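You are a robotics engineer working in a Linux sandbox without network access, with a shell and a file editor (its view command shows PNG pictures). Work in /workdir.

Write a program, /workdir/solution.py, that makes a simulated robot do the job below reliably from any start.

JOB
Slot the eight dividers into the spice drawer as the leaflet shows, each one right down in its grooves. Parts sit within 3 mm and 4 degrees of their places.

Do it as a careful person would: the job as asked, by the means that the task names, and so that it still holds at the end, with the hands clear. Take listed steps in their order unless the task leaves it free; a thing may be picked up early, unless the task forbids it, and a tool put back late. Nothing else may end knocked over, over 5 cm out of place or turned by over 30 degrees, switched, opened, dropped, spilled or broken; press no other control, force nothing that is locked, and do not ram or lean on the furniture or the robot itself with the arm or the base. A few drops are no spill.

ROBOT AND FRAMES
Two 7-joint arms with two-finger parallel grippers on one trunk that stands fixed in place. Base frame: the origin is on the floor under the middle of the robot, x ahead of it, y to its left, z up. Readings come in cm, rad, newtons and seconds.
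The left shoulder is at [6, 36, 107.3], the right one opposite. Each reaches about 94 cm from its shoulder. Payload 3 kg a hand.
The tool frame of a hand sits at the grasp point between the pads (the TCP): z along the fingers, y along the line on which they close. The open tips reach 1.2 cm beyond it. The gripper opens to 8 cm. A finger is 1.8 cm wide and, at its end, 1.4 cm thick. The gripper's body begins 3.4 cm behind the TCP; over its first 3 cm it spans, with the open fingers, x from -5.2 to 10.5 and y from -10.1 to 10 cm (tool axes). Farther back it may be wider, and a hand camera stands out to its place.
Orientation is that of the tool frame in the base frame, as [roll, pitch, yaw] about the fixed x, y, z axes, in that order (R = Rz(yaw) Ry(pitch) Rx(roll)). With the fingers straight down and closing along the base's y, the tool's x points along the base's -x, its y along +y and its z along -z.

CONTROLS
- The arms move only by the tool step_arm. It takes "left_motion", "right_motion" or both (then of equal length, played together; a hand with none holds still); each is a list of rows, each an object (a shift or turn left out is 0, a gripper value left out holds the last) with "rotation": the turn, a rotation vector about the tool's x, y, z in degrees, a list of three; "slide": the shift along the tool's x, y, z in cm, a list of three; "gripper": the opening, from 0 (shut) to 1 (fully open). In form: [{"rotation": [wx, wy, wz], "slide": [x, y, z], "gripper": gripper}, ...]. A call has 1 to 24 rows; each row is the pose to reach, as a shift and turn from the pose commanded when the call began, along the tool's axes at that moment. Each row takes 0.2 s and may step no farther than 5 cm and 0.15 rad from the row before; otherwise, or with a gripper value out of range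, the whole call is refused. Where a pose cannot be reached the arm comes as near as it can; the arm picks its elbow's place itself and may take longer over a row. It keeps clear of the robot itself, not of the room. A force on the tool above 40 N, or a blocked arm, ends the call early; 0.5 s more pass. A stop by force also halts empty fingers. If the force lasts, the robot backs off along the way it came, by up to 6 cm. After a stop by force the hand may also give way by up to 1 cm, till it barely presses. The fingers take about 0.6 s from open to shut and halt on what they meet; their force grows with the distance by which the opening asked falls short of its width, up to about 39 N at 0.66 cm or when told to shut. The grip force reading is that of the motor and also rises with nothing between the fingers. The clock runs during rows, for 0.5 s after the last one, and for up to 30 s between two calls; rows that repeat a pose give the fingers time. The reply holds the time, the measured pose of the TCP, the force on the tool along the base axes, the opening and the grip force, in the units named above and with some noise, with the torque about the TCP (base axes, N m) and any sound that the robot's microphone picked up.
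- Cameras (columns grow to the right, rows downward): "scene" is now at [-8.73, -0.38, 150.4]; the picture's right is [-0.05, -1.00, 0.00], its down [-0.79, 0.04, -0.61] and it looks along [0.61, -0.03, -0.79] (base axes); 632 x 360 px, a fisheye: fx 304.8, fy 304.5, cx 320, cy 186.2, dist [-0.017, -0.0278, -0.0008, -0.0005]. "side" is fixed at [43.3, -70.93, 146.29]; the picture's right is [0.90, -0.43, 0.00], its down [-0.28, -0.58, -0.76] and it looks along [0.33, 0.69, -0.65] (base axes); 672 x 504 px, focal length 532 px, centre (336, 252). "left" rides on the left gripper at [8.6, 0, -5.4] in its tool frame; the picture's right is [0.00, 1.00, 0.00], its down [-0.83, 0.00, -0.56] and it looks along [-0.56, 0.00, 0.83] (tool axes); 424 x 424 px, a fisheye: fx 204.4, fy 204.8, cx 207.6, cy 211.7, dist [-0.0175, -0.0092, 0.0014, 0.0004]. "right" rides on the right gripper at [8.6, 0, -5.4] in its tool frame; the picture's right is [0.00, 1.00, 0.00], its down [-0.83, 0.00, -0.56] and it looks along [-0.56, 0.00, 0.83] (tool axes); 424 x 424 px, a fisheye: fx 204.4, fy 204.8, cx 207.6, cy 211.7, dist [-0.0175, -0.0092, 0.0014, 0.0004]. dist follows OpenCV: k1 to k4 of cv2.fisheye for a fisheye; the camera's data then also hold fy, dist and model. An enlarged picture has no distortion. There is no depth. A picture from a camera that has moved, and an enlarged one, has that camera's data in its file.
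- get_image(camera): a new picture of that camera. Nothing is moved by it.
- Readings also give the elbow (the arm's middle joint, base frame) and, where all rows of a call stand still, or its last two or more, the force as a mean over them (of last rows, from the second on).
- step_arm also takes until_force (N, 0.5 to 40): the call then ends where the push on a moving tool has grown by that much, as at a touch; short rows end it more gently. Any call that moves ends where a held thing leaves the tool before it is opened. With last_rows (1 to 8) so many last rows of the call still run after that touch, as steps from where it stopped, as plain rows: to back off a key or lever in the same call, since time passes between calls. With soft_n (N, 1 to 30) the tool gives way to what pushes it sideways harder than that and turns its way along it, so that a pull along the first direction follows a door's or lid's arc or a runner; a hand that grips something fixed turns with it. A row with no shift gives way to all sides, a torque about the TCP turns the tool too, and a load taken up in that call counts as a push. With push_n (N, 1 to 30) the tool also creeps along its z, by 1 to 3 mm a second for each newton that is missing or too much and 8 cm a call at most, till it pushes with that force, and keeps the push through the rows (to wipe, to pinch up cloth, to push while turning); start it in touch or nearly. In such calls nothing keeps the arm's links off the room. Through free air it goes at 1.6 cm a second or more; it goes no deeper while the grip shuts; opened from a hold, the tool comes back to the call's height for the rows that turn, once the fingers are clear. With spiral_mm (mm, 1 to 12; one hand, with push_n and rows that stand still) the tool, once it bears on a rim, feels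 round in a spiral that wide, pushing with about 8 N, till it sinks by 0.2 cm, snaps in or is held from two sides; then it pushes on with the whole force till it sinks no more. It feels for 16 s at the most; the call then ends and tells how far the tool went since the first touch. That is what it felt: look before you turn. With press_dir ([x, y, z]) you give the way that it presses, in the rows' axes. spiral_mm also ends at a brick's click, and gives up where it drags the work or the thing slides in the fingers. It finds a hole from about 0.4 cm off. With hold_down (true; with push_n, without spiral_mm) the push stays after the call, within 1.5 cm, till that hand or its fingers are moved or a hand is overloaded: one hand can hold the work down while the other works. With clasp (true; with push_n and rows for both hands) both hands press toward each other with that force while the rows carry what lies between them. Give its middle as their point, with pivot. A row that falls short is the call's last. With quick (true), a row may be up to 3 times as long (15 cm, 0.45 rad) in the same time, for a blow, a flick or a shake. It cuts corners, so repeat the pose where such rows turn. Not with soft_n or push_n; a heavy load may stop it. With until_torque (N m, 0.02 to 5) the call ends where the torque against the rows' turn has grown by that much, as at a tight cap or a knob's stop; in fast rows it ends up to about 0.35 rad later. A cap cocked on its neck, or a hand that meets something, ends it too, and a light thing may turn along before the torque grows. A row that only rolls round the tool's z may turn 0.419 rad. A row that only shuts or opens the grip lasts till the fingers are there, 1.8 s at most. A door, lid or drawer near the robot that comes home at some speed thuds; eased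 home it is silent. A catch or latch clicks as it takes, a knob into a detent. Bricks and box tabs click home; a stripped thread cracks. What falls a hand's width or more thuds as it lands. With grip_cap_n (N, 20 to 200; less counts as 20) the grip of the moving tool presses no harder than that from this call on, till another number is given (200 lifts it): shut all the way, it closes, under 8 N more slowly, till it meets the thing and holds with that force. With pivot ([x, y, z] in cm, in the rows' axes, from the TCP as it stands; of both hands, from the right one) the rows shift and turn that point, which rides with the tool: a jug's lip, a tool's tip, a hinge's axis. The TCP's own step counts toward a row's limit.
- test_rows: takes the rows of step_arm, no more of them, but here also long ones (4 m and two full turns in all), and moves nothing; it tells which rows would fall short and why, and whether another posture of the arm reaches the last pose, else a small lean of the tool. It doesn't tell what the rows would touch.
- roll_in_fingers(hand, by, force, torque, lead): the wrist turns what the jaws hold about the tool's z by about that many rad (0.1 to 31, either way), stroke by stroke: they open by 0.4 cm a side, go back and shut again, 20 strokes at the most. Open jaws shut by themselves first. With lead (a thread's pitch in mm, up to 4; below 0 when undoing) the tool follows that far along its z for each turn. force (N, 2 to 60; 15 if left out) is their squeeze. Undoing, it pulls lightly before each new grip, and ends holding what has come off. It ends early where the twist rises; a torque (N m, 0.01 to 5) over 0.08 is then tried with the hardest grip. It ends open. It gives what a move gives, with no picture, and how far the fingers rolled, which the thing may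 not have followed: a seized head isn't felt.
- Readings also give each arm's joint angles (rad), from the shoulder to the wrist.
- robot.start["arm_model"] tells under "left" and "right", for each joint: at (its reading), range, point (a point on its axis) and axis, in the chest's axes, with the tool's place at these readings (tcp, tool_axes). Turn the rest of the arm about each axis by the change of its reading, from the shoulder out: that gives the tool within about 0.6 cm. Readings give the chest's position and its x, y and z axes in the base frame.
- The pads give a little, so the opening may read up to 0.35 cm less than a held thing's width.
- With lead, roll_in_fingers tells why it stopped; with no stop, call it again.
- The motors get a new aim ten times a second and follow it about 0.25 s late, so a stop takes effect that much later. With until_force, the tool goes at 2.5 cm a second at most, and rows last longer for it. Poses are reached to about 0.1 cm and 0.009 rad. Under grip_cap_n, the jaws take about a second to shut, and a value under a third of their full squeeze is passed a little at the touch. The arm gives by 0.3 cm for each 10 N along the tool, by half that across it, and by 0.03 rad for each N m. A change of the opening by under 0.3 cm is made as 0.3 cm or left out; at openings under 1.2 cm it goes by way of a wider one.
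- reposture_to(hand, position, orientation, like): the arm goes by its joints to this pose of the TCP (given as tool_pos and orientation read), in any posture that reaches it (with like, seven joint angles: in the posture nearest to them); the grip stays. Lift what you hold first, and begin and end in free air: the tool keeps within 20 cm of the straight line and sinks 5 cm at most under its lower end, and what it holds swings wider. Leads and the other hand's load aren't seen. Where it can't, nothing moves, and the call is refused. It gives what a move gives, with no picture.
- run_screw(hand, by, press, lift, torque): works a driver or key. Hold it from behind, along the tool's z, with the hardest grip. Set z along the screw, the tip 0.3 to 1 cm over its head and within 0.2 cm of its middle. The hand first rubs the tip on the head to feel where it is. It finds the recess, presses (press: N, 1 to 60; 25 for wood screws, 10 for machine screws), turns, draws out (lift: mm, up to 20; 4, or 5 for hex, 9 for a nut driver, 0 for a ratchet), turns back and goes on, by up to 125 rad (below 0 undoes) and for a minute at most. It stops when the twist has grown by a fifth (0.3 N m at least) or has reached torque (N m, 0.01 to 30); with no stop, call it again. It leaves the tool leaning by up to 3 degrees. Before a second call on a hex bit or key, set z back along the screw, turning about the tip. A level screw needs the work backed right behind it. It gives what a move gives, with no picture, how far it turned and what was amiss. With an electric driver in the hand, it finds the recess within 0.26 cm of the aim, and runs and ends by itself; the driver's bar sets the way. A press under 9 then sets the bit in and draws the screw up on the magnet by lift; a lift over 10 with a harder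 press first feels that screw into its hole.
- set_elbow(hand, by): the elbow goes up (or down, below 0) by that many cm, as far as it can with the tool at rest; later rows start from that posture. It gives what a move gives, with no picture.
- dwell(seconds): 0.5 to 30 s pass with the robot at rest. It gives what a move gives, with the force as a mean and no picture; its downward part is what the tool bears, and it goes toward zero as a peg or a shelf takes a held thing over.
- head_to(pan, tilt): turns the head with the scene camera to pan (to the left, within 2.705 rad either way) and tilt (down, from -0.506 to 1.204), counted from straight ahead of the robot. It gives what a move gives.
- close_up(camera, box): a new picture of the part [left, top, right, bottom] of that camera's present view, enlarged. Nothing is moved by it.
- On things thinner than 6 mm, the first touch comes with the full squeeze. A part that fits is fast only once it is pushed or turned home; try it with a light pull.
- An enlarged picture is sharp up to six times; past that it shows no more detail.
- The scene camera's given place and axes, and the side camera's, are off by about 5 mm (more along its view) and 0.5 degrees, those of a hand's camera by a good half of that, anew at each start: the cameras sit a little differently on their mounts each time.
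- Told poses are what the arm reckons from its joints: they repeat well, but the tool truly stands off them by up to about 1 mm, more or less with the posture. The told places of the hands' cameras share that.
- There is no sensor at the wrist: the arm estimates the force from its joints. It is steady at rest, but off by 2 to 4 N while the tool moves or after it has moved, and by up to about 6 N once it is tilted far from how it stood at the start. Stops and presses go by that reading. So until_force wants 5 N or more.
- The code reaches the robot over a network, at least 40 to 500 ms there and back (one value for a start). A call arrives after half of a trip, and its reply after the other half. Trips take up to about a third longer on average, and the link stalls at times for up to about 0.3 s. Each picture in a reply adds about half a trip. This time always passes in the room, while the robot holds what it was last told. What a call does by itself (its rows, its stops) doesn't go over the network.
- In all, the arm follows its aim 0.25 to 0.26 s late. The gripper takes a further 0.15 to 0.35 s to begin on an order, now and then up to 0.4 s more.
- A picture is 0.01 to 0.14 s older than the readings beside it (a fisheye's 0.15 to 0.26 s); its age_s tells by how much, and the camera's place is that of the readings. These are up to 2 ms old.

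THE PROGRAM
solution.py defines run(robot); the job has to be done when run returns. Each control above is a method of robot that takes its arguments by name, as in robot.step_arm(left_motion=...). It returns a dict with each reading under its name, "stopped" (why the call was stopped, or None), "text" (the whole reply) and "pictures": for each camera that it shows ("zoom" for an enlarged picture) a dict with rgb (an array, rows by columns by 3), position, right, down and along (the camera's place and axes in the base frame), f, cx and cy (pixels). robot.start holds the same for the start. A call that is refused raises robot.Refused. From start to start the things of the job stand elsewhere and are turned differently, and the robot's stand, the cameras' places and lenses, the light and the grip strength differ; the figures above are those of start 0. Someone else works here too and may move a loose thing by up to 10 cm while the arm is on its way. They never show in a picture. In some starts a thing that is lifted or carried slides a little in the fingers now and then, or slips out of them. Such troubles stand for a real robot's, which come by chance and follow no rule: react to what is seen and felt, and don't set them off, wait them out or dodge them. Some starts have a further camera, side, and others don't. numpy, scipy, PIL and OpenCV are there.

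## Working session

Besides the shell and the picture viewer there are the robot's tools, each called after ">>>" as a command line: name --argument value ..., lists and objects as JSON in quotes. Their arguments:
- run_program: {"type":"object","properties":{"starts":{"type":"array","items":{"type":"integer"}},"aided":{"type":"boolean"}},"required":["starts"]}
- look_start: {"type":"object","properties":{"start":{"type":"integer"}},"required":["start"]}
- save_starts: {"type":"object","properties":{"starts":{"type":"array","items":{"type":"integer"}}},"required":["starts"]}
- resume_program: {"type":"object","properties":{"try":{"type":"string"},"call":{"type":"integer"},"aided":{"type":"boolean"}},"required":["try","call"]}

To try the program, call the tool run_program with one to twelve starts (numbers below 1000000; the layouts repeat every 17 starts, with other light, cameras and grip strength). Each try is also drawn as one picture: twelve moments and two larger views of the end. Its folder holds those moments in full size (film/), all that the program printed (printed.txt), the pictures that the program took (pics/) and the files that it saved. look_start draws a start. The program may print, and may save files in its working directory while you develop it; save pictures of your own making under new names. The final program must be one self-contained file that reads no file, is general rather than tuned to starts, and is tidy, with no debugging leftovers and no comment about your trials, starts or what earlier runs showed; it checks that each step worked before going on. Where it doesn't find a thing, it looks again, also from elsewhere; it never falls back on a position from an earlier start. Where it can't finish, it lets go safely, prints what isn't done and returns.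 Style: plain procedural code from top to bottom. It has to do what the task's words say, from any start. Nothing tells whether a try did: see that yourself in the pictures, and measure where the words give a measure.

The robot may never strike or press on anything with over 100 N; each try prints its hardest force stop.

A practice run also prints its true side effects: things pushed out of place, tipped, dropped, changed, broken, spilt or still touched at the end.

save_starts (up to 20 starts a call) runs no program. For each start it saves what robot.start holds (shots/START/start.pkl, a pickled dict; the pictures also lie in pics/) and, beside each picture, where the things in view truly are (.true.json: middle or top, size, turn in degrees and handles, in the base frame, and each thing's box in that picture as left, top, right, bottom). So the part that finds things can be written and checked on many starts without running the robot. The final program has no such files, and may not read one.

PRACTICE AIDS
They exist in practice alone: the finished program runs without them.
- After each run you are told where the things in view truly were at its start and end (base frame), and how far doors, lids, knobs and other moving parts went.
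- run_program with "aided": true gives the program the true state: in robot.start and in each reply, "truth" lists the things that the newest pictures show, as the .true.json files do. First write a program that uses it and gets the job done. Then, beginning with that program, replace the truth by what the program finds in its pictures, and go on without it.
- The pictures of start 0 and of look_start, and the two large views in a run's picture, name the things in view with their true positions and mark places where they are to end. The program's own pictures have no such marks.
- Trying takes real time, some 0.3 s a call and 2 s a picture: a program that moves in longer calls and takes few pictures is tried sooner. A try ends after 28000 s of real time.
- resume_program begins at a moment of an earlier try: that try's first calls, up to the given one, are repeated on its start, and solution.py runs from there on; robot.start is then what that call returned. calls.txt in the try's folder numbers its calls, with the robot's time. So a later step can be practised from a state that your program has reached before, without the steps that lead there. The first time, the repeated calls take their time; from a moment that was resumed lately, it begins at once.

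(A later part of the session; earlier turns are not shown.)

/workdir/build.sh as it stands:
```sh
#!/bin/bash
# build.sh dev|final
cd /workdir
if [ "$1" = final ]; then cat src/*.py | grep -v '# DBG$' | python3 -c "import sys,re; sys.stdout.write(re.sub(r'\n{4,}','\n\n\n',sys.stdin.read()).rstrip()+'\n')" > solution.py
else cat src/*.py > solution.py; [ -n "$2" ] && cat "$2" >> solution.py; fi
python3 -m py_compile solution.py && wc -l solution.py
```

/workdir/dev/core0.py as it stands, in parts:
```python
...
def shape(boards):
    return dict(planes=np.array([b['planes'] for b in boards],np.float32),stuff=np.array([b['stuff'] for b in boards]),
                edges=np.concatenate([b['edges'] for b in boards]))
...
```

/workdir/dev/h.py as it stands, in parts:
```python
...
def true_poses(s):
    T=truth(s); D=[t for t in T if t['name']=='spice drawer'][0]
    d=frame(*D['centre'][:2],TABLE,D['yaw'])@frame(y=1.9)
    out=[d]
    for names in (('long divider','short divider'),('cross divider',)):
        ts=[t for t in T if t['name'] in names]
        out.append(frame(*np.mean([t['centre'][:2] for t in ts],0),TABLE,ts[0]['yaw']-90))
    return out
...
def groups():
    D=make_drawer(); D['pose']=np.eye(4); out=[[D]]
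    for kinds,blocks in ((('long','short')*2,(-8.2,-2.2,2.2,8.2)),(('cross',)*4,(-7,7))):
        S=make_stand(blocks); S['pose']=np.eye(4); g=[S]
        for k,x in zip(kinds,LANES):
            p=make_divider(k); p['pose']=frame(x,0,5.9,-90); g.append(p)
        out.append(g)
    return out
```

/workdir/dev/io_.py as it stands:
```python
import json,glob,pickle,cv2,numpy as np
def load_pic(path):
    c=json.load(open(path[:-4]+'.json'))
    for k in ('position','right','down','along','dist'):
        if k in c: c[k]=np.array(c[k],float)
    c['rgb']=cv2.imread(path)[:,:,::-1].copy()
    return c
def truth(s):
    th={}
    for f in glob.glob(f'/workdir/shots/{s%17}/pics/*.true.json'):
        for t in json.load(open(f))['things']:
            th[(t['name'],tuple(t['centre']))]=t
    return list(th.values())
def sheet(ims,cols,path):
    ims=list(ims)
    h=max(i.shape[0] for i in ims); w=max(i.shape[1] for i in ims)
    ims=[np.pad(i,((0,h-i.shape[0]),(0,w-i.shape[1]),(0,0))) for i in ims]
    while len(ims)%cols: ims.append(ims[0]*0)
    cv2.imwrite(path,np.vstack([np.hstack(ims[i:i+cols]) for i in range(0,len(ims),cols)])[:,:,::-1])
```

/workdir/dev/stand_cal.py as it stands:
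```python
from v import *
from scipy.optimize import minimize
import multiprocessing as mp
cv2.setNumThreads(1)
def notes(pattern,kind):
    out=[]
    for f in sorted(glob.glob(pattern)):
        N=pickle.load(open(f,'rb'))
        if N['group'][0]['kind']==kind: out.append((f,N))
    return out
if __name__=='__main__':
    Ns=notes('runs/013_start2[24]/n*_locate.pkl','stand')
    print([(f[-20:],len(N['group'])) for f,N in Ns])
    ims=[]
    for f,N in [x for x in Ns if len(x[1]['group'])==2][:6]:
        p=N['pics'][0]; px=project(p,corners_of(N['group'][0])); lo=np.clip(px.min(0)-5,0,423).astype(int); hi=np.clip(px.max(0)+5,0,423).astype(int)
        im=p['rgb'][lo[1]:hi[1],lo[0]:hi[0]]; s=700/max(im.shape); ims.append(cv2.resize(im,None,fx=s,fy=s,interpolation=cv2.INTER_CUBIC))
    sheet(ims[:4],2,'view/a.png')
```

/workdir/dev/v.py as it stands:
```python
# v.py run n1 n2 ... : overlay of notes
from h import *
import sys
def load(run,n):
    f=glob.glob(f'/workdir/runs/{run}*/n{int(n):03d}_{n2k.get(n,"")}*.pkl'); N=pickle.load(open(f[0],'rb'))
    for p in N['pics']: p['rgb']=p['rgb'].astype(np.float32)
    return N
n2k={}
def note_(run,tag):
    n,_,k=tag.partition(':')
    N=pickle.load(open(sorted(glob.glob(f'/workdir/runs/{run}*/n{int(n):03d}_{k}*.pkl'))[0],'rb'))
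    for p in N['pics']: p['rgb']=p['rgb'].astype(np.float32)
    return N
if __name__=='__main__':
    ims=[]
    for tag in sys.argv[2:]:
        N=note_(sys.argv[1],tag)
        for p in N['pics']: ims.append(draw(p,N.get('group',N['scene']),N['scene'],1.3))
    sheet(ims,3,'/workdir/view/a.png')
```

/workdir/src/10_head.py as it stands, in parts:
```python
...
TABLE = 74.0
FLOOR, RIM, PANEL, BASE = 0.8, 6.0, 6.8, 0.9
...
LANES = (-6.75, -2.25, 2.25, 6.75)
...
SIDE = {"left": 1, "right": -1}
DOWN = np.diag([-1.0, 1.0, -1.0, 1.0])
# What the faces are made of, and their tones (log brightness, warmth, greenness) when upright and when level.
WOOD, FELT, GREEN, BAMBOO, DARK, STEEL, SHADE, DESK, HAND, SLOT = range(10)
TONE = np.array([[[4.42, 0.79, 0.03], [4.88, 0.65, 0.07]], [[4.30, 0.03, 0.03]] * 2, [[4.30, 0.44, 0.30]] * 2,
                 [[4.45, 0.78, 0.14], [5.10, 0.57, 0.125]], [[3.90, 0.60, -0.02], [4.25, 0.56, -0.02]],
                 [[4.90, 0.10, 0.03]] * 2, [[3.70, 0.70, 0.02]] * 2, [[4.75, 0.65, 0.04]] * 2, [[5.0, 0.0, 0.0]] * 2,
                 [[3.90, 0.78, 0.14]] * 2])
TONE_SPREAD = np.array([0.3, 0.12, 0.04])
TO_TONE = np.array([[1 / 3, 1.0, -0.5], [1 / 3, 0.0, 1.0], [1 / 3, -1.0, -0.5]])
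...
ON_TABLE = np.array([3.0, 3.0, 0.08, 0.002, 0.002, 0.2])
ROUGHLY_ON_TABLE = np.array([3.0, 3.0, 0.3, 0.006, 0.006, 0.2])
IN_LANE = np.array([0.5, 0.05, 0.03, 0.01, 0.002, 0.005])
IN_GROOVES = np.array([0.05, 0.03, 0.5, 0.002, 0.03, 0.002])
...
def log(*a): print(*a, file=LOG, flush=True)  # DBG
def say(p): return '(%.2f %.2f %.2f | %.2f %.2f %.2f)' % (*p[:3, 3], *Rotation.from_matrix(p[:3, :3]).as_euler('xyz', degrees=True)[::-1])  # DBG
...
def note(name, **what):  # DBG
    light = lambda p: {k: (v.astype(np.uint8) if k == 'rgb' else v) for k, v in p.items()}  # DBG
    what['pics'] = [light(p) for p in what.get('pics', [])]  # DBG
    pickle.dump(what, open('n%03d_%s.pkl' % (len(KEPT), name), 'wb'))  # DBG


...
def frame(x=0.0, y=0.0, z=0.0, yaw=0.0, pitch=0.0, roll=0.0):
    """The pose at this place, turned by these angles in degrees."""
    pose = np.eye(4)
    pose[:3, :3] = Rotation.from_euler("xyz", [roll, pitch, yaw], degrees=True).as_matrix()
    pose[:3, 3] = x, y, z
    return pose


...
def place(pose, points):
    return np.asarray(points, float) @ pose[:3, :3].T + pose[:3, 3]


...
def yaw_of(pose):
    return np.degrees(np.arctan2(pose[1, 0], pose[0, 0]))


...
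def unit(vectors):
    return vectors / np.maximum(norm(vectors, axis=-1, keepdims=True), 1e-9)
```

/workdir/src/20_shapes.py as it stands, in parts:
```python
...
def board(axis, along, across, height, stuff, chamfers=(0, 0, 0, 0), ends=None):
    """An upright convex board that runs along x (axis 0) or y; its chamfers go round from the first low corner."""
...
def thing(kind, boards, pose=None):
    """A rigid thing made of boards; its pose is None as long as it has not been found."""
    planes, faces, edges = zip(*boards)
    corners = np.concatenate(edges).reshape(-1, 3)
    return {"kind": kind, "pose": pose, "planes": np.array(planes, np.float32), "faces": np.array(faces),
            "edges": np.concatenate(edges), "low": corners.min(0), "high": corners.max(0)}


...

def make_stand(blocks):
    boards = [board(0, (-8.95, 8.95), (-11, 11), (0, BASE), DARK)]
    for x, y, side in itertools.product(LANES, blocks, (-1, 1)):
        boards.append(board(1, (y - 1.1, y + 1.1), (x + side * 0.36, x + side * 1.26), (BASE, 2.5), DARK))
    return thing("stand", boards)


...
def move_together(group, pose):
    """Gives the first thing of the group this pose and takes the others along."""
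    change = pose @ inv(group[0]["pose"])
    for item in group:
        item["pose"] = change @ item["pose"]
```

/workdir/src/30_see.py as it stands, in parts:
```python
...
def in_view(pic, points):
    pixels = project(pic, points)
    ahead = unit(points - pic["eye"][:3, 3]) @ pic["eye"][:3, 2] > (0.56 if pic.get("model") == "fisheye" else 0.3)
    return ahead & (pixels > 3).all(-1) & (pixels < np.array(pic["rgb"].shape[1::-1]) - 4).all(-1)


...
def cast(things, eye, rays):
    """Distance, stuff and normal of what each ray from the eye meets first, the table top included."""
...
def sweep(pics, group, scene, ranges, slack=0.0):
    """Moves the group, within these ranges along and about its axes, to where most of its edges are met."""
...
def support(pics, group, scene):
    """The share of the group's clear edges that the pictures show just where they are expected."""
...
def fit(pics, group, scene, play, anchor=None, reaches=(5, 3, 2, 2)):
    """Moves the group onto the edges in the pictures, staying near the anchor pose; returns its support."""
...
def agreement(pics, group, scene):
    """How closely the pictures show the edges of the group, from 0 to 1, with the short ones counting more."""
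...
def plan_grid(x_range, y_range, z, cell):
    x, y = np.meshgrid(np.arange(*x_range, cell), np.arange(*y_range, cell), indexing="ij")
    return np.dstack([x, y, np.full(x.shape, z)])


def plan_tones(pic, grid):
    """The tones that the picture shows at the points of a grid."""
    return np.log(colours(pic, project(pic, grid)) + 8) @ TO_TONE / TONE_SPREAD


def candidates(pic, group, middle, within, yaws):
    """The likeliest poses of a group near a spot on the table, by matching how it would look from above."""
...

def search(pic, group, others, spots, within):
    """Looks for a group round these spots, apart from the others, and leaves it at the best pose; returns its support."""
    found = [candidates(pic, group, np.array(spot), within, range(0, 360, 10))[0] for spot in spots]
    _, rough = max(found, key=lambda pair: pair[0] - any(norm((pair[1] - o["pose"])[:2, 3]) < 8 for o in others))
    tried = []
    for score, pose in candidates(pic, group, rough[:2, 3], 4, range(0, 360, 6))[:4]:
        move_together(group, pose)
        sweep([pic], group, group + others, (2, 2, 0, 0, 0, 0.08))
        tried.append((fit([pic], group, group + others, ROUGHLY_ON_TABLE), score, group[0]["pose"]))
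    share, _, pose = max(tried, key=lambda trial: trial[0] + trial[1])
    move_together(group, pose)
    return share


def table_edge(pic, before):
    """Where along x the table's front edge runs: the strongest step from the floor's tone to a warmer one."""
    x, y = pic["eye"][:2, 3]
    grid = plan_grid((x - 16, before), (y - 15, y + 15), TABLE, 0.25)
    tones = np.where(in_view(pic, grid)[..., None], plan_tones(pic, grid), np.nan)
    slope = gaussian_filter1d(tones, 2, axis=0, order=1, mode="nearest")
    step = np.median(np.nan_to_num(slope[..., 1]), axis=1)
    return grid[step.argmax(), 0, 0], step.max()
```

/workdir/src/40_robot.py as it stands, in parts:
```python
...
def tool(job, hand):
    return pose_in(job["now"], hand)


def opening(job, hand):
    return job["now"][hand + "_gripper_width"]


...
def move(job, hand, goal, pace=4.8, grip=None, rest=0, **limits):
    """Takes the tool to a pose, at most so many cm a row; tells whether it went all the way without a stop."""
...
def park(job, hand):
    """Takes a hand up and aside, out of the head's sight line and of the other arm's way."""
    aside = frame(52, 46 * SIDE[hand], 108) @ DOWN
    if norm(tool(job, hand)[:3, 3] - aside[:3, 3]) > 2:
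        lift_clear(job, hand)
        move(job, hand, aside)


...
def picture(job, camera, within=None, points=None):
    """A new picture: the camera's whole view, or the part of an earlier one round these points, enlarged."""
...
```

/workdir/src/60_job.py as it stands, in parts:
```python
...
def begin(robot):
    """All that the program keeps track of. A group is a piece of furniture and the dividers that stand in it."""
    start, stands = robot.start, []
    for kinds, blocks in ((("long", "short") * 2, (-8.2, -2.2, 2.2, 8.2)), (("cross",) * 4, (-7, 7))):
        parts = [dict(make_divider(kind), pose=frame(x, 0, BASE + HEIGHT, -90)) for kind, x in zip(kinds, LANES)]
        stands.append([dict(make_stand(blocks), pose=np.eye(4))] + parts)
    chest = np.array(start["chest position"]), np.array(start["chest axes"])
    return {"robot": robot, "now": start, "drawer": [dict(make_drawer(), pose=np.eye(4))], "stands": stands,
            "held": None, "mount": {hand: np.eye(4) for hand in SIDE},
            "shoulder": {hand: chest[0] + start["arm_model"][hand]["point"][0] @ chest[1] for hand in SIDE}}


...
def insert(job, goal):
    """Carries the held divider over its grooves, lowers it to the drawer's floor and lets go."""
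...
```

View /workdir/view/a.png

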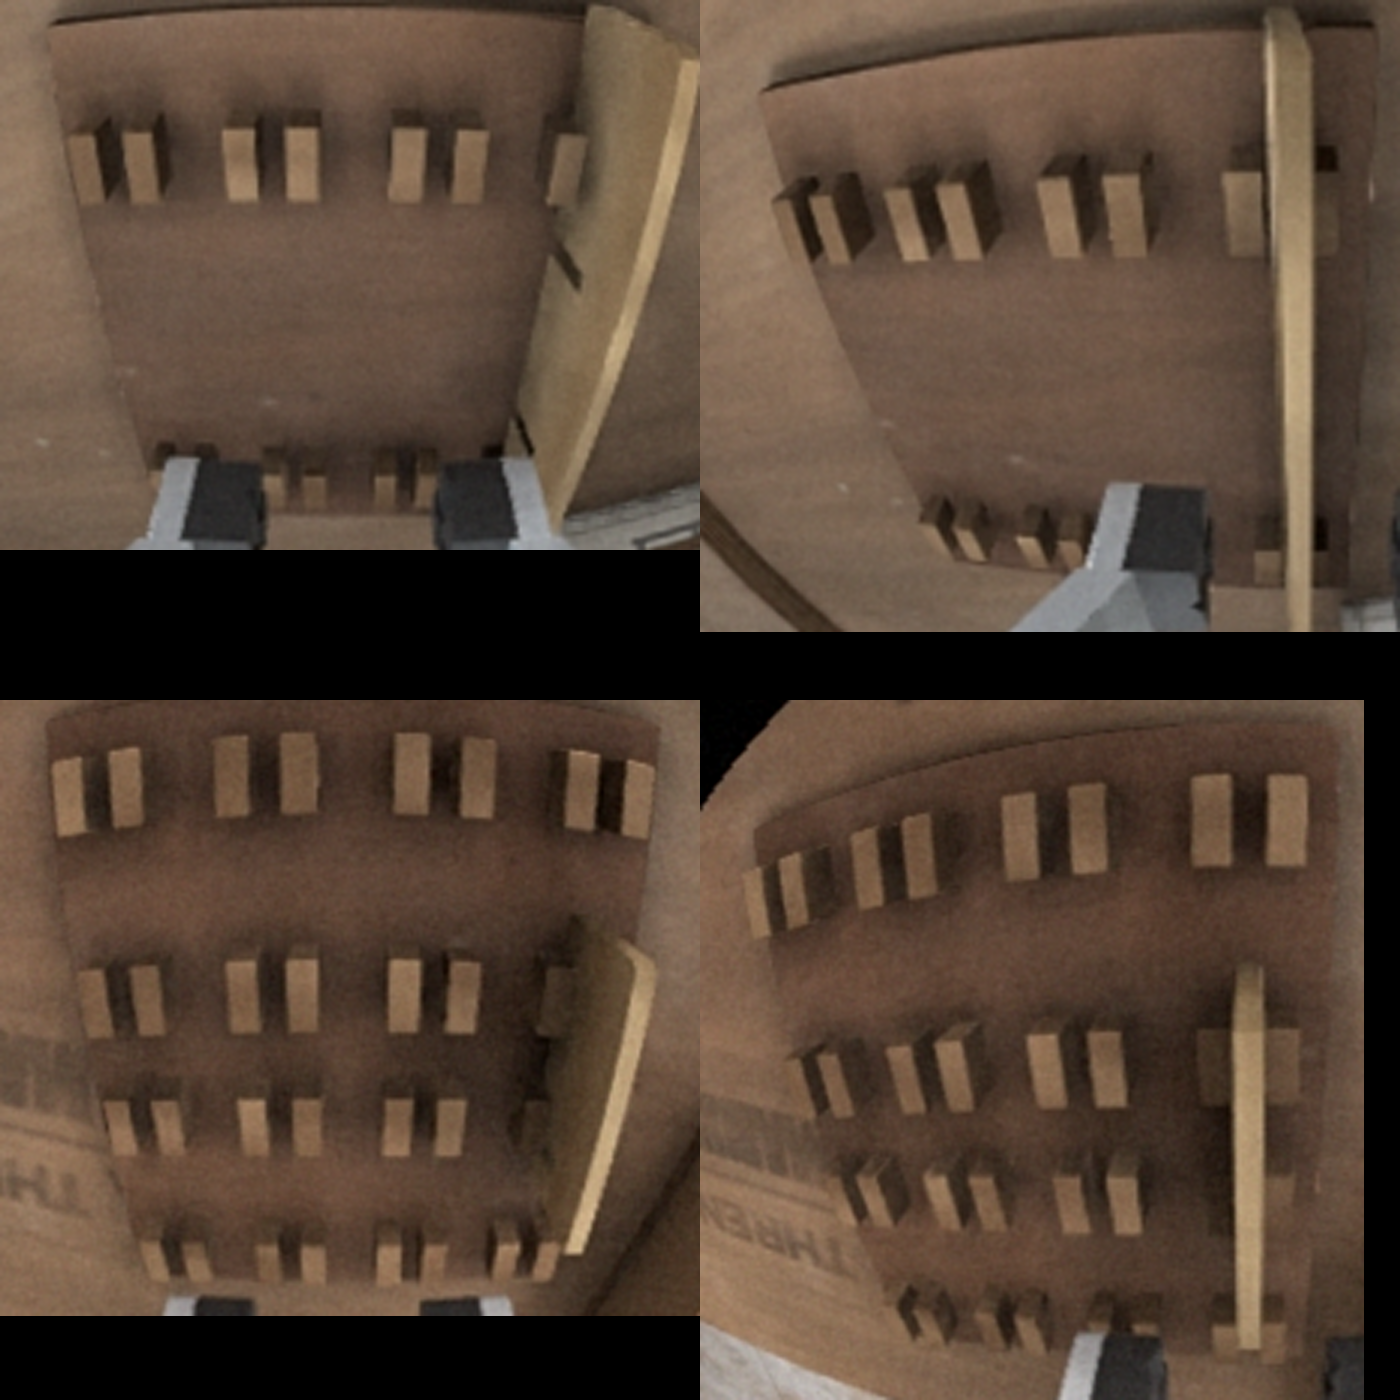

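```bash
cd /workdir; export OMP_NUM_THREADS=1; python3 - <<'E'
def sub(f,a,b,n=1):
    s=open(f).read(); assert a in s,(f,a); open(f,'w').write(s.replace(a,b,n))
f='/workdir/src/10_head.py'
sub(f,"DESK, HAND, SLOT = range(10)","DESK, HAND, SLOT, BLOCK = range(11)")
sub(f,"[[3.90, 0.78, 0.14]] * 2])","[[3.90, 0.78, 0.14]] * 2, [[3.60, 0.66, 0.03], [4.75, 0.66, 0.04]]])")
sub('/workdir/src/20_shapes.py',"(BASE, 2.5), DARK)","(BASE, 2.5), BLOCK)")
E
cat > dev/stand_cal2.py <<'E'
from stand_cal import *
def mk(p,left):
    hw,hl,b1,b2,bl,xi,xo,h,base=p
    boards=[board(0,(-hw,hw),(-hl,hl),(0,base),DARK)]
    for x,y,side in itertools.product(LANES,(-b1,-b2,b2,b1) if left else (-b1,b1),(-1,1)):
        boards.append(board(1,(y-bl,y+bl),(x+side*xi,x+side*xo),(base,h),BLOCK))
    return thing('stand',boards)
def score(a):
    p,left,i=a; N=SETS[left][i]; g=[dict(it) for it in N['group']]; g[0].update({k:v for k,v in mk(p,left).items() if k!='pose'})
    fit(N['pics'],g,g,ON_TABLE,reaches=(4,2)); return agreement(N['pics'],g,g)
Ns=[N for f,N in notes('runs/013_start2[24]/n*_locate.pkl','stand')+notes('runs/010_start[23][157]/n*_locate.pkl','stand')]
for N in Ns:
    for p in N['pics']: p['rgb']=p['rgb'].astype(np.float32)
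SETS={True:[N for N in Ns if len(N['group'][0]['planes'])>20 and len(N['group'])<=3][:10],False:[N for N in Ns if len(N['group'][0]['planes'])<20 and len(N['group'])<=3][:10]}
if __name__=='__main__':
  with mp.Pool(2) as P:
    for left,p in ((True,[8.95,11,8.2,2.2,1.1,.36,1.26,2.5,.9]),(False,[8.95,11,7,2.2,1.1,.36,1.26,2.5,.9])):
        p=np.array(p); f=lambda p:np.mean(P.map(score,[(p,left,i) for i in range(len(SETS[left]))])); best=f(p); print(best)
        for st in (.2,.1,.05):
            for k in range(8):
                if k==3 and not left: continue
                for sg in (1,-1):
                    moved=False
                    while True:
                        q=p.copy(); q[k]+=sg*st; s=f(q)
                        if s>best: best,p,moved=s,q,True
                        else: break
                    if moved: break
            print(left,p.round(2),round(best,3),flush=True)
        # tones
        acc={}
        for N in SETS[left]:
            g=[dict(it) for it in N['group']]; g[0].update({k:v for k,v in mk(p,left).items() if k!='pose'}); pic=N['pics'][0]; fit([pic],g,g,ON_TABLE)
            G=plan_grid((g[0]['pose'][0,3]-16,g[0]['pose'][0,3]+16),(g[0]['pose'][1,3]-14,g[0]['pose'][1,3]+14),TABLE+1,.1); eye=pic['eye'][:3,3]
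            d,s,n=cast(g+pic['hands'],eye,unit(G.reshape(-1,3)-eye)); lab=(s*2+(n[:,2]>.85)).reshape(G.shape[:2]); t=plan_tones(pic,G)*TONE_SPREAD; ok=in_view(pic,G)
            ref=np.median(t[(lab==DESK*2+1)&ok],0)
            for l in np.unique(lab):
                m=cv2.erode(((lab==l)&ok).astype(np.uint8),np.ones((3,3)))>0
                if m.sum()>30: acc.setdefault(l,[]).append(np.median(t[m],0)-ref+TONE[DESK,1])
        for l,v in sorted(acc.items()): print(l//2,l%2,np.mean(v,0).round(2),np.std(v,0).round(2))
E
time python3 dev/stand_cal2.py
```

```text
0.47481924600015973
True [ 8.95 11.4   8.4   2.2   1.1   0.36  1.26  2.5   0.9 ] 0.545
True [ 8.95 11.3   8.4   2.2   1.1   0.36  1.26  2.4   0.9 ] 0.557
True [ 8.95 11.3   8.4   2.2   1.1   0.41  1.26  2.45  0.9 ] 0.596
3 0 [4.52 0.76 0.09] [0.17 0.04 0.  ]
3 1 [5.09 0.61 0.09] [0.11 0.05 0.  ]
4 0 [4.   0.8  0.03] [0. 0. 0.]
4 1 [4.34 0.71 0.01] [0.04 0.01 0.  ]
7 1 [4.75 0.65 0.04] [0. 0. 0.]
8 0 [4.57 0.4  0.04] [0.17 0.1  0.  ]
8 1 [4.28 0.22 0.03] [0.08 0.02 0.  ]
10 0 [3.89 0.76 0.04] [0.13 0.04 0.01]
10 1 [4.7  0.71 0.05] [0.03 0.01 0.  ]
0.5855553935015485
False [ 8.95 11.    7.    2.2   1.1   0.36  1.26  2.5   0.9 ] 0.586
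False [ 8.95 11.    7.    2.2   1.1   0.36  1.26  2.5   0.9 ] 0.586
False [ 8.95 11.    7.    2.2   1.05  0.41  1.26  2.5   0.9 ] 0.61
3 0 [4.41 0.74 0.08] [0.22 0.03 0.01]
3 1 [5.05 0.63 0.08] [0.07 0.06 0.01]
4 1 [4.52 0.67 0.01] [0.07 0.01 0.  ]
7 1 [4.75 0.65 0.04] [0. 0. 0.]
8 0 [4.58 0.36 0.03] [0.14 0.06 0.01]
8 1 [4.73 0.21 0.04] [0.03 0.04 0.  ]
10 0 [3.89 0.77 0.04] [0.1  0.03 0.01]
10 1 [4.7  0.71 0.05] [0.08 0.01 0.  ]
real	0m34.988s
user	0m47.661s
sys	0m9.272s
```

```bash
cd /workdir; export OMP_NUM_THREADS=1; python3 - <<'E'
def sub(f,a,b,n=1):
    s=open(f).read(); assert a in s,(f,a); open(f,'w').write(s.replace(a,b,n))
f='/workdir/src/10_head.py'
sub(f,"[[3.60, 0.66, 0.03], [4.75, 0.66, 0.04]]","[[3.89, 0.77, 0.04], [4.70, 0.71, 0.05]]")
sub(f,"[[3.90, 0.60, -0.02], [4.25, 0.56, -0.02]]","[[3.90, 0.76, 0.01], [4.40, 0.68, 0.0]]")
sub(f,"IN_LANE = np.array([0.5, 0.05, 0.03, 0.01, 0.002, 0.005])","IN_LANE = np.array([0.5, 0.08, 0.03, 0.03, 0.002, 0.008])")
f='/workdir/src/20_shapes.py'
sub(f,"""def make_stand(blocks):
    boards = [board(0, (-8.95, 8.95), (-11, 11), (0, BASE), DARK)]""","""def make_stand(half, blocks):
    boards = [board(0, (-8.95, 8.95), (-half, half), (0, BASE), DARK)]""")
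sub(f,"(y - 1.1, y + 1.1), (x + side * 0.36,","(y - 1.08, y + 1.08), (x + side * 0.41,")
f='/workdir/src/60_job.py'
sub(f,"""for kinds, blocks in ((("long", "short") * 2, (-8.2, -2.2, 2.2, 8.2)), (("cross",) * 4, (-7, 7))):""","""for kinds, half, blocks in ((("long", "short") * 2, 11.3, (-8.4, -2.2, 2.2, 8.4)), (("cross",) * 4, 11, (-7, 7))):""")
sub(f,"make_stand(blocks)","make_stand(half, blocks)")
f='/workdir/dev/h.py'
sub(f,"for kinds,blocks in ((('long','short')*2,(-8.2,-2.2,2.2,8.2)),(('cross',)*4,(-7,7))):","for kinds,half,blocks in ((('long','short')*2,11.3,(-8.4,-2.2,2.2,8.4)),(('cross',)*4,11,(-7,7))):")
sub(f,"make_stand(blocks)","make_stand(half,blocks)")
E
cat > dev/t8.py <<'E'
from v import *
import multiprocessing as mp
cv2.setNumThreads(1)
def one(f):
    N=pickle.load(open(f,'rb')); pic=N['pics'][0]; pic['rgb']=pic['rgb'].astype(np.float32); G=groups()
    s=int(re.search(r'start(\d+)',f)[1])%17; T=true_poses(s)
    for g in G[1:]: move_together(g,frame(-500,0,0))
    search(pic,G[0],[],[(78,0)],22); out=f[5:16]
    for g,t in zip(G[1:],T[1:]):
        for spot in ((78,33),(78,-33)):
            sc=candidates(pic,g,np.array(spot),22,range(0,360,10))[0][0]
            sh=search(pic,g,G[0],[spot],22); ok=norm((g[0]['pose']-t)[:2,3])<2.5 and abs(np.sin(np.radians(yaw_of(g[0]['pose'])-yaw_of(t))))<.05
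            out+=' | %.2f %.2f %.2f %s'%(sc,sh,agreement([pic],g,g),'ok' if ok else '--')
    return out
if __name__=='__main__':
    fs=sorted(glob.glob('runs/0*/n002_survey.pkl')+glob.glob('runs/0*/n002_find.pkl'))
    with mp.Pool(2) as P:
        for l in P.imap(one,fs[2:]): print(l,flush=True)
E
time python3 dev/t8.py
```

```text
009_start18 | 0.73 0.75 0.55 ok | 0.45 0.44 0.30 -- | 0.54 0.57 0.36 -- | 0.72 0.84 0.63 ok
009_start19 | 0.69 0.80 0.62 ok | 0.46 0.43 0.28 -- | 0.45 0.52 0.39 -- | 0.64 0.79 0.64 ok
009_start21 | 0.64 0.70 0.49 ok | 0.45 0.40 0.24 -- | 0.49 0.49 0.33 -- | 0.68 0.75 0.56 ok
009_start22 | 0.59 0.77 0.57 ok | 0.51 0.51 0.35 -- | 0.51 0.44 0.29 -- | 0.62 0.85 0.69 ok
009_start23 | 0.72 0.80 0.57 ok | 0.49 0.41 0.26 -- | 0.54 0.54 0.38 -- | 0.74 0.83 0.64 ok
010_start24 | 0.72 0.85 0.63 ok | 0.48 0.45 0.26 -- | 0.49 0.54 0.35 -- | 0.63 0.86 0.67 ok
010_start25 | 0.64 0.70 0.53 ok | 0.45 0.42 0.28 -- | 0.46 0.55 0.39 -- | 0.67 0.74 0.63 ok
010_start26 | 0.68 0.78 0.56 ok | 0.58 0.50 0.29 -- | 0.48 0.56 0.37 -- | 0.73 0.74 0.56 --
010_start27 | 0.82 0.90 0.69 ok | 0.58 0.45 0.29 -- | 0.67 0.60 0.49 -- | 0.76 0.82 0.67 ok
010_start28 | 0.74 0.87 0.68 ok | 0.46 0.44 0.26 -- | 0.58 0.52 0.39 -- | 0.70 0.83 0.60 ok
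010_start29 | 0.73 0.78 0.57 ok | 0.63 0.50 0.33 -- | 0.60 0.50 0.34 -- | 0.72 0.87 0.73 ok
010_start30 | 0.70 0.85 0.69 ok | 0.48 0.49 0.33 -- | 0.57 0.60 0.45 -- | 0.73 0.89 0.75 ok
010_start31 | 0.68 0.86 0.68 ok | 0.61 0.52 0.37 -- | 0.56 0.55 0.41 -- | 0.74 0.85 0.73 ok
010_start32 | 0.65 0.84 0.71 ok | 0.66 0.50 0.32 -- | 0.57 0.57 0.42 -- | 0.83 0.84 0.68 ok
010_start33 | 0.63 0.80 0.57 ok | 0.60 0.44 0.26 -- | 0.45 0.48 0.31 -- | 0.76 0.84 0.66 ok
010_start37 | 0.75 0.85 0.70 ok | 0.61 0.50 0.31 -- | 0.48 0.55 0.41 -- | 0.77 0.88 0.75 ok
010_start39 | 0.65 0.83 0.66 ok | 0.59 0.52 0.36 -- | 0.56 0.56 0.43 -- | 0.72 0.85 0.71 ok
013_start22 | 0.60 0.74 0.53 ok | 0.51 0.52 0.33 -- | 0.51 0.46 0.28 -- | 0.60 0.86 0.65 ok
013_start24 | 0.71 0.83 0.58 ok | 0.49 0.41 0.26 -- | 0.48 0.53 0.35 -- | 0.63 0.80 0.64 ok
013_start28 | 0.74 0.84 0.63 ok | 0.46 0.46 0.27 -- | 0.59 0.58 0.43 -- | 0.70 0.84 0.56 ok
013_start29 | 0.72 0.79 0.58 ok | 0.62 0.53 0.35 -- | 0.60 0.47 0.33 -- | 0.72 0.87 0.73 ok
013_start32 | 0.65 0.84 0.69 ok | 0.66 0.53 0.36 -- | 0.56 0.60 0.49 -- | 0.84 0.87 0.72 ok
013_start33 | 0.63 0.79 0.54 ok | 0.59 0.47 0.30 -- | 0.44 0.49 0.35 -- | 0.76 0.85 0.68 ok
real	1m45.237s
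user	3m13.234s
sys	0m7.556s
```

```bash
cd /workdir; export OMP_NUM_THREADS=1; python3 - <<'E'
def sub(f,a,b,n=1):
    s=open(f).read(); assert a in s,(f,a); open(f,'w').write(s.replace(a,b,n))
f='/workdir/src/30_see.py'
s=open(f).read(); i=s.index('def search'); j=s.index('def table_edge')
open(f,'w').write(s[:i]+'''def search(pic, group, others, spots, within):
    """Looks for a group round these spots, apart from the others, and leaves it at the best pose; returns its support."""
    tried = []
    for spot in spots:
        _, rough = candidates(pic, group, np.array(spot), within, range(0, 360, 10))[0]
        taken = any(norm((rough - other["pose"])[:2, 3]) < 8 for other in others)
        for score, pose in candidates(pic, group, rough[:2, 3], 4, range(0, 360, 6))[:4]:
            move_together(group, pose)
            sweep([pic], group, group + others, (2, 2, 0, 0, 0, 0.08))
            share = fit([pic], group, group + others, ROUGHLY_ON_TABLE) - taken
            tried.append((share + score, share, group[0]["pose"]))
    _, share, pose = max(tried, key=lambda trial: trial[0])
    move_together(group, pose)
    return share


'''+s[j:])
E
python3 - <<'E'
import sys; sys.path.insert(0,'dev')
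from v import *
from PIL import Image
fs=['runs/013_start28/pics/085_left.png','runs/013_start29/pics/072_left.png']+[sorted(glob.glob(f'runs/{r}/pics/*_left.png'))[k] for r,k in (('010_start25',-1),('010_start27',-1),('010_start31',-1),('010_start37',-1))]
ims=[];ims2=[]
for f in fs:
    a=np.array(Image.open(f).convert('RGB')); ims.append(a)
    t=np.log(cv2.GaussianBlur(a.astype(np.float32),(0,0),1.2)+8)@TO_TONE
    g=t[...,2]; m=np.median(g[(t[...,1]>.35)&(t[...,0]>4)])
    ims2.append(cv2.applyColorMap(np.clip((g-m+.04)/.16*255,0,255).astype(np.uint8),cv2.COLORMAP_JET)[...,::-1])
sheet(ims[:3]+ims2[:3]+ims[3:]+ims2[3:],3,'view/a.png')
E
```

```text
(no output)
```

View /workdir/view/a.png

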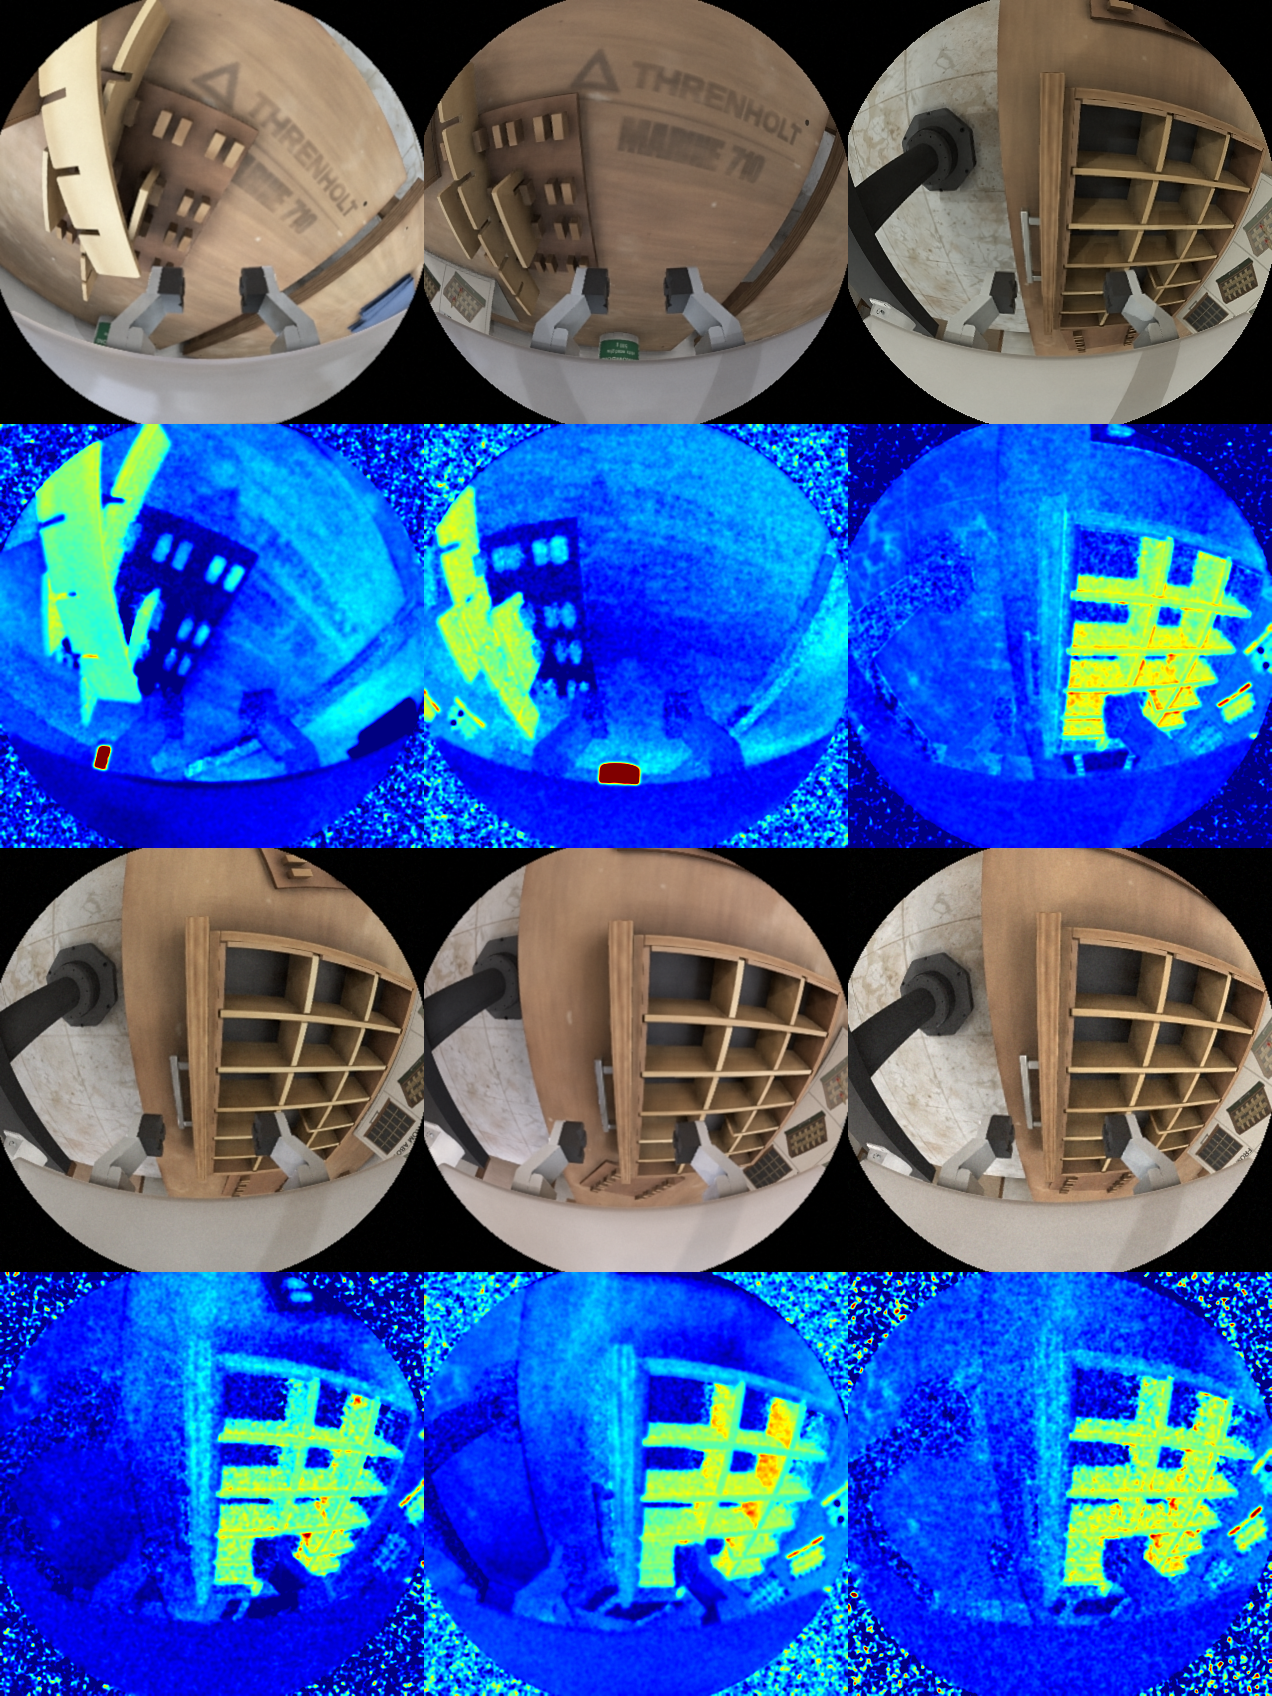

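```bash
cd /workdir; cat > /tmp/tail.py <<'E'


def run(robot):
    job = begin(robot)
    def show(t): print(t, [ (say(tool(job,h)@DOWN), np.round(job['now'][h+'_joint angles'],2).tolist(), job['now'][h+'_elbow']) for h in SIDE], job['now']['stopped'])
    for h in SIDE: park(job,h)
    robot.head_to(pan=0,tilt=0.62)
    def at(h,x,y,z,tilt,head,back=0): return frame(x,y,z,roll=-tilt*SIDE[h])@frame(yaw=head)@DOWN@frame(z=-back)
    # symmetric meeting, cameras pointing apart
    for hl,hr in ((0,180),(180,0)):
        move(job,'left',at('left',62+(-4 if hl==0 else 4),0,95,45,hl,12),grip=5/8); move(job,'right',at('right',62+(-4 if hr==0 else 4),0,95,45,hr,12),grip=0.35); show('far')
        move(job,'left',at('left',62+(-4 if hl==0 else 4),0,95,45,hl),pace=2); move(job,'right',at('right',62+(-4 if hr==0 else 4),0,95,45,hr),pace=1,until_force=8,rest=2); show('near')
        whole=picture(job,'scene'); picture(job,'scene',whole,np.array([[50,-20,90],[74,20,112]])); picture(job,'left'); picture(job,'right')
        move(job,'right',at('right',62+(-2 if hr==0 else 2),0,95,45,hr),pace=.4,until_force=8,rest=2); show('nearer')
        print(job['now']['text'][:300])
        move(job,'right',at('right',62+(-4 if hr==0 else 4),0,95,45,hr,14)); move(job,'left',at('left',62+(-4 if hl==0 else 4),0,95,45,hl,14))
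        for h in SIDE: park(job,h)
    # the right gripper seen from the side by the head
    for g in (1,5/8,0.6/8):
        move(job,'right',frame(55,0,125,pitch=-70)@frame(yaw=0)@DOWN,grip=g,rest=4)
        whole=picture(job,'scene'); p=picture(job,'scene',whole,place(tool(job,'right'),[[0,-13,4],[0,13,-16]])); note('hand',pics=[p],tool=tool(job,'right'),opening=opening(job,'right'))
    show('side')
E
./build.sh dev /tmp/tail.py
```

```text
1106 solution.py
```

>>> run_program --starts '[3]' --aided true

```text
start 3: the program ran to its end; ended at 96 s after 42 calls; force stops 0; side effects: none; picture: runs/014_start3/film.png
truly, at the start (base frame, cm): spice drawer middle [75.1, 6.3, 77.4], turned -90.0 degrees; long divider middle [78.2, 47.9, 77.4], turned -11.0 degrees; long divider middle [76.5, 39.1, 77.4], turned -11.0 degrees; cross divider middle [75.9, -20.1, 77.4], turned -10.0 degrees; cross divider middle [75.2, -24.6, 77.4], turned -10.0 degrees; cross divider middle [74.4, -29.0, 77.4], turned -10.0 degrees; cross divider middle [73.7, -33.4, 77.4], turned -10.0 degrees; short divider middle [77.4, 43.5, 77.4], turned -11.0 degrees; short divider middle [75.7, 34.7, 77.4], turned -11.0 degrees; strip stand middle [74.8, -26.8, 75.2], turned -100.0 degrees
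truly, at the end (base frame, cm): spice drawer middle [75.1, 6.3, 77.4], turned -90.0 degrees; long divider middle [78.2, 47.9, 77.4], turned -11.0 degrees; long divider middle [76.5, 39.1, 77.4], turned -11.0 degrees; cross divider middle [75.9, -20.1, 77.4], turned -10.0 degrees; cross divider middle [75.2, -24.6, 77.4], turned -10.0 degrees; cross divider middle [74.4, -29.0, 77.4], turned -10.0 degrees; cross divider middle [73.7, -33.4, 77.4], turned -10.0 degrees; short divider middle [77.4, 43.5, 77.4], turned -11.0 degrees; short divider middle [75.7, 34.7, 77.4], turned -11.0 degrees; strip stand middle [77.0, 41.3, 75.2], turned -101.0 degrees
far [('(57.99 8.48 103.49 | -0.09 0.29 -44.78)', [-0.18, 0.11, 0.52, 2.16, 0.97, 0.86, -0.32], [17.11, 33.8, 137.9]), ('(65.92 -8.52 103.51 | 179.77 -0.23 -45.30)', [0.4, 0.3, -0.13, 1.87, 1.01, 1.0, -3.45], [22.38, -30.3, 135.01])] None
near [('(58.04 0.01 95.04 | 0.09 -0.40 -45.30)', [-0.11, 0.39, 0.66, 2.09, 0.98, 0.55, -0.35], [24.51, 32.91, 134.0]), ('(66.01 0.10 94.97 | -179.89 0.11 -45.30)', [0.49, 0.51, -0.08, 1.78, 1.13, 0.84, -3.51], [26.2, -25.89, 130.91])] None
nearer [('(58.04 -0.04 95.03 | -0.03 -0.63 -45.30)', [-0.11, 0.39, 0.66, 2.09, 0.98, 0.55, -0.35], [24.51, 32.91, 134.0]), ('(64.05 -0.06 95.07 | -179.89 -0.06 -44.84)', [0.5, 0.46, -0.07, 1.86, 1.13, 0.81, -3.52], [25.11, -26.21, 132.01])] None
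time: 30.9
left_tool_pos: [58.04, -0.04, 95.03]
left_orientation: [-2.351, 0.011, 3.141]
left_force: [-2.6, 0.6, -0.8]
left_mean force: [-1.73, 0.54, -0.96]
left_moment: [-0.3, -0.29, 0.01]
left_gripper_width: 5.01
left_finger_force: 0.1
left_joint angles: [-0.106, 0.393, 0.66, 2.093, 0.979, 0.548, 
far [('(65.99 8.59 103.52 | 179.94 -0.17 45.01)', [-0.03, 0.32, 0.34, 1.88, 0.86, 0.92, -3.39], [23.39, 33.81, 134.89]), ('(57.84 -8.41 103.54 | 0.09 0.40 45.07)', [0.22, 0.09, 0.11, 2.16, 1.01, 0.9, -0.34], [16.6, -32.59, 138.01])] None
near [('(66.03 -0.05 95.07 | 179.94 -0.17 45.01)', [0.06, 0.55, 0.43, 1.81, 0.85, 0.68, -3.38], [28.5, 31.3, 130.38]), ('(58.02 0.06 95.00 | 0.09 -0.17 45.01)', [0.37, 0.33, 0.14, 2.07, 1.17, 0.69, -0.43], [22.2, -28.5, 134.58])] None
nearer [('(66.04 -0.01 95.05 | -179.83 -0.11 45.01)', [0.06, 0.54, 0.43, 1.81, 0.85, 0.68, -3.38], [28.5, 31.3, 130.5]), ('(59.88 0.04 95.01 | 0.09 -0.40 45.01)', [0.36, 0.37, 0.13, 2.01, 1.14, 0.71, -0.41], [23.3, -28.3, 133.91])] None
time: 71.8
left_tool_pos: [66.04, -0.01, 95.05]
left_orientation: [2.356, 0.002, 0.003]
left_force: [4.2, 0.8, -0.8]
left_mean force: [3.99, 0.82, -1.02]
left_moment: [-0.29, 0.08, 0.06]
left_gripper_width: 4.99
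left_finger_force: 0.2
left_joint angles: [0.056, 0.543, 0.433, 1.808, 0.852, 0.677, -3.
side [('(51.96 45.99 108.03 | 0.32 0.11 0.21)', [-0.6, -0.26, 0.36, 2.31, 0.1, 1.07, -0.29], [7.31, 33.3, 139.8]), ('(55.01 0.05 124.97 | 0.89 -70.42 -0.78)', [-0.7, -0.72, 1.17, 2.26, -0.44, 0.14, 1.16], [-3.3, -18.39, 133.19])] None
```

```bash
cd /workdir; python3 - <<'E'
import sys; sys.path.insert(0,'dev')
from io_ import *
import glob,numpy as np
from PIL import Image
fs=sorted(glob.glob('runs/014_start3/pics/*.png')); print([f.split('/')[-1] for f in fs])
z=[f for f in fs if 'zoom' in f]; l=[f for f in fs if 'left' in f]; r=[f for f in fs if 'right' in f]
sheet([np.array(Image.open(f).convert('RGB')) for f in (z[0],l[-2],r[-2],z[2],z[3],z[4])],3,'view/a.png')
E
```

```text
['000_left.png', '000_right.png', '000_scene.png', '000_side.png', '013_scene.png', '014_zoom.png', '015_left.png', '016_right.png', '033_scene.png', '034_zoom.png', '035_left.png', '036_right.png', '047_scene.png', '048_zoom.png', '050_scene.png', '051_zoom.png', '053_scene.png', '054_zoom.png']
```

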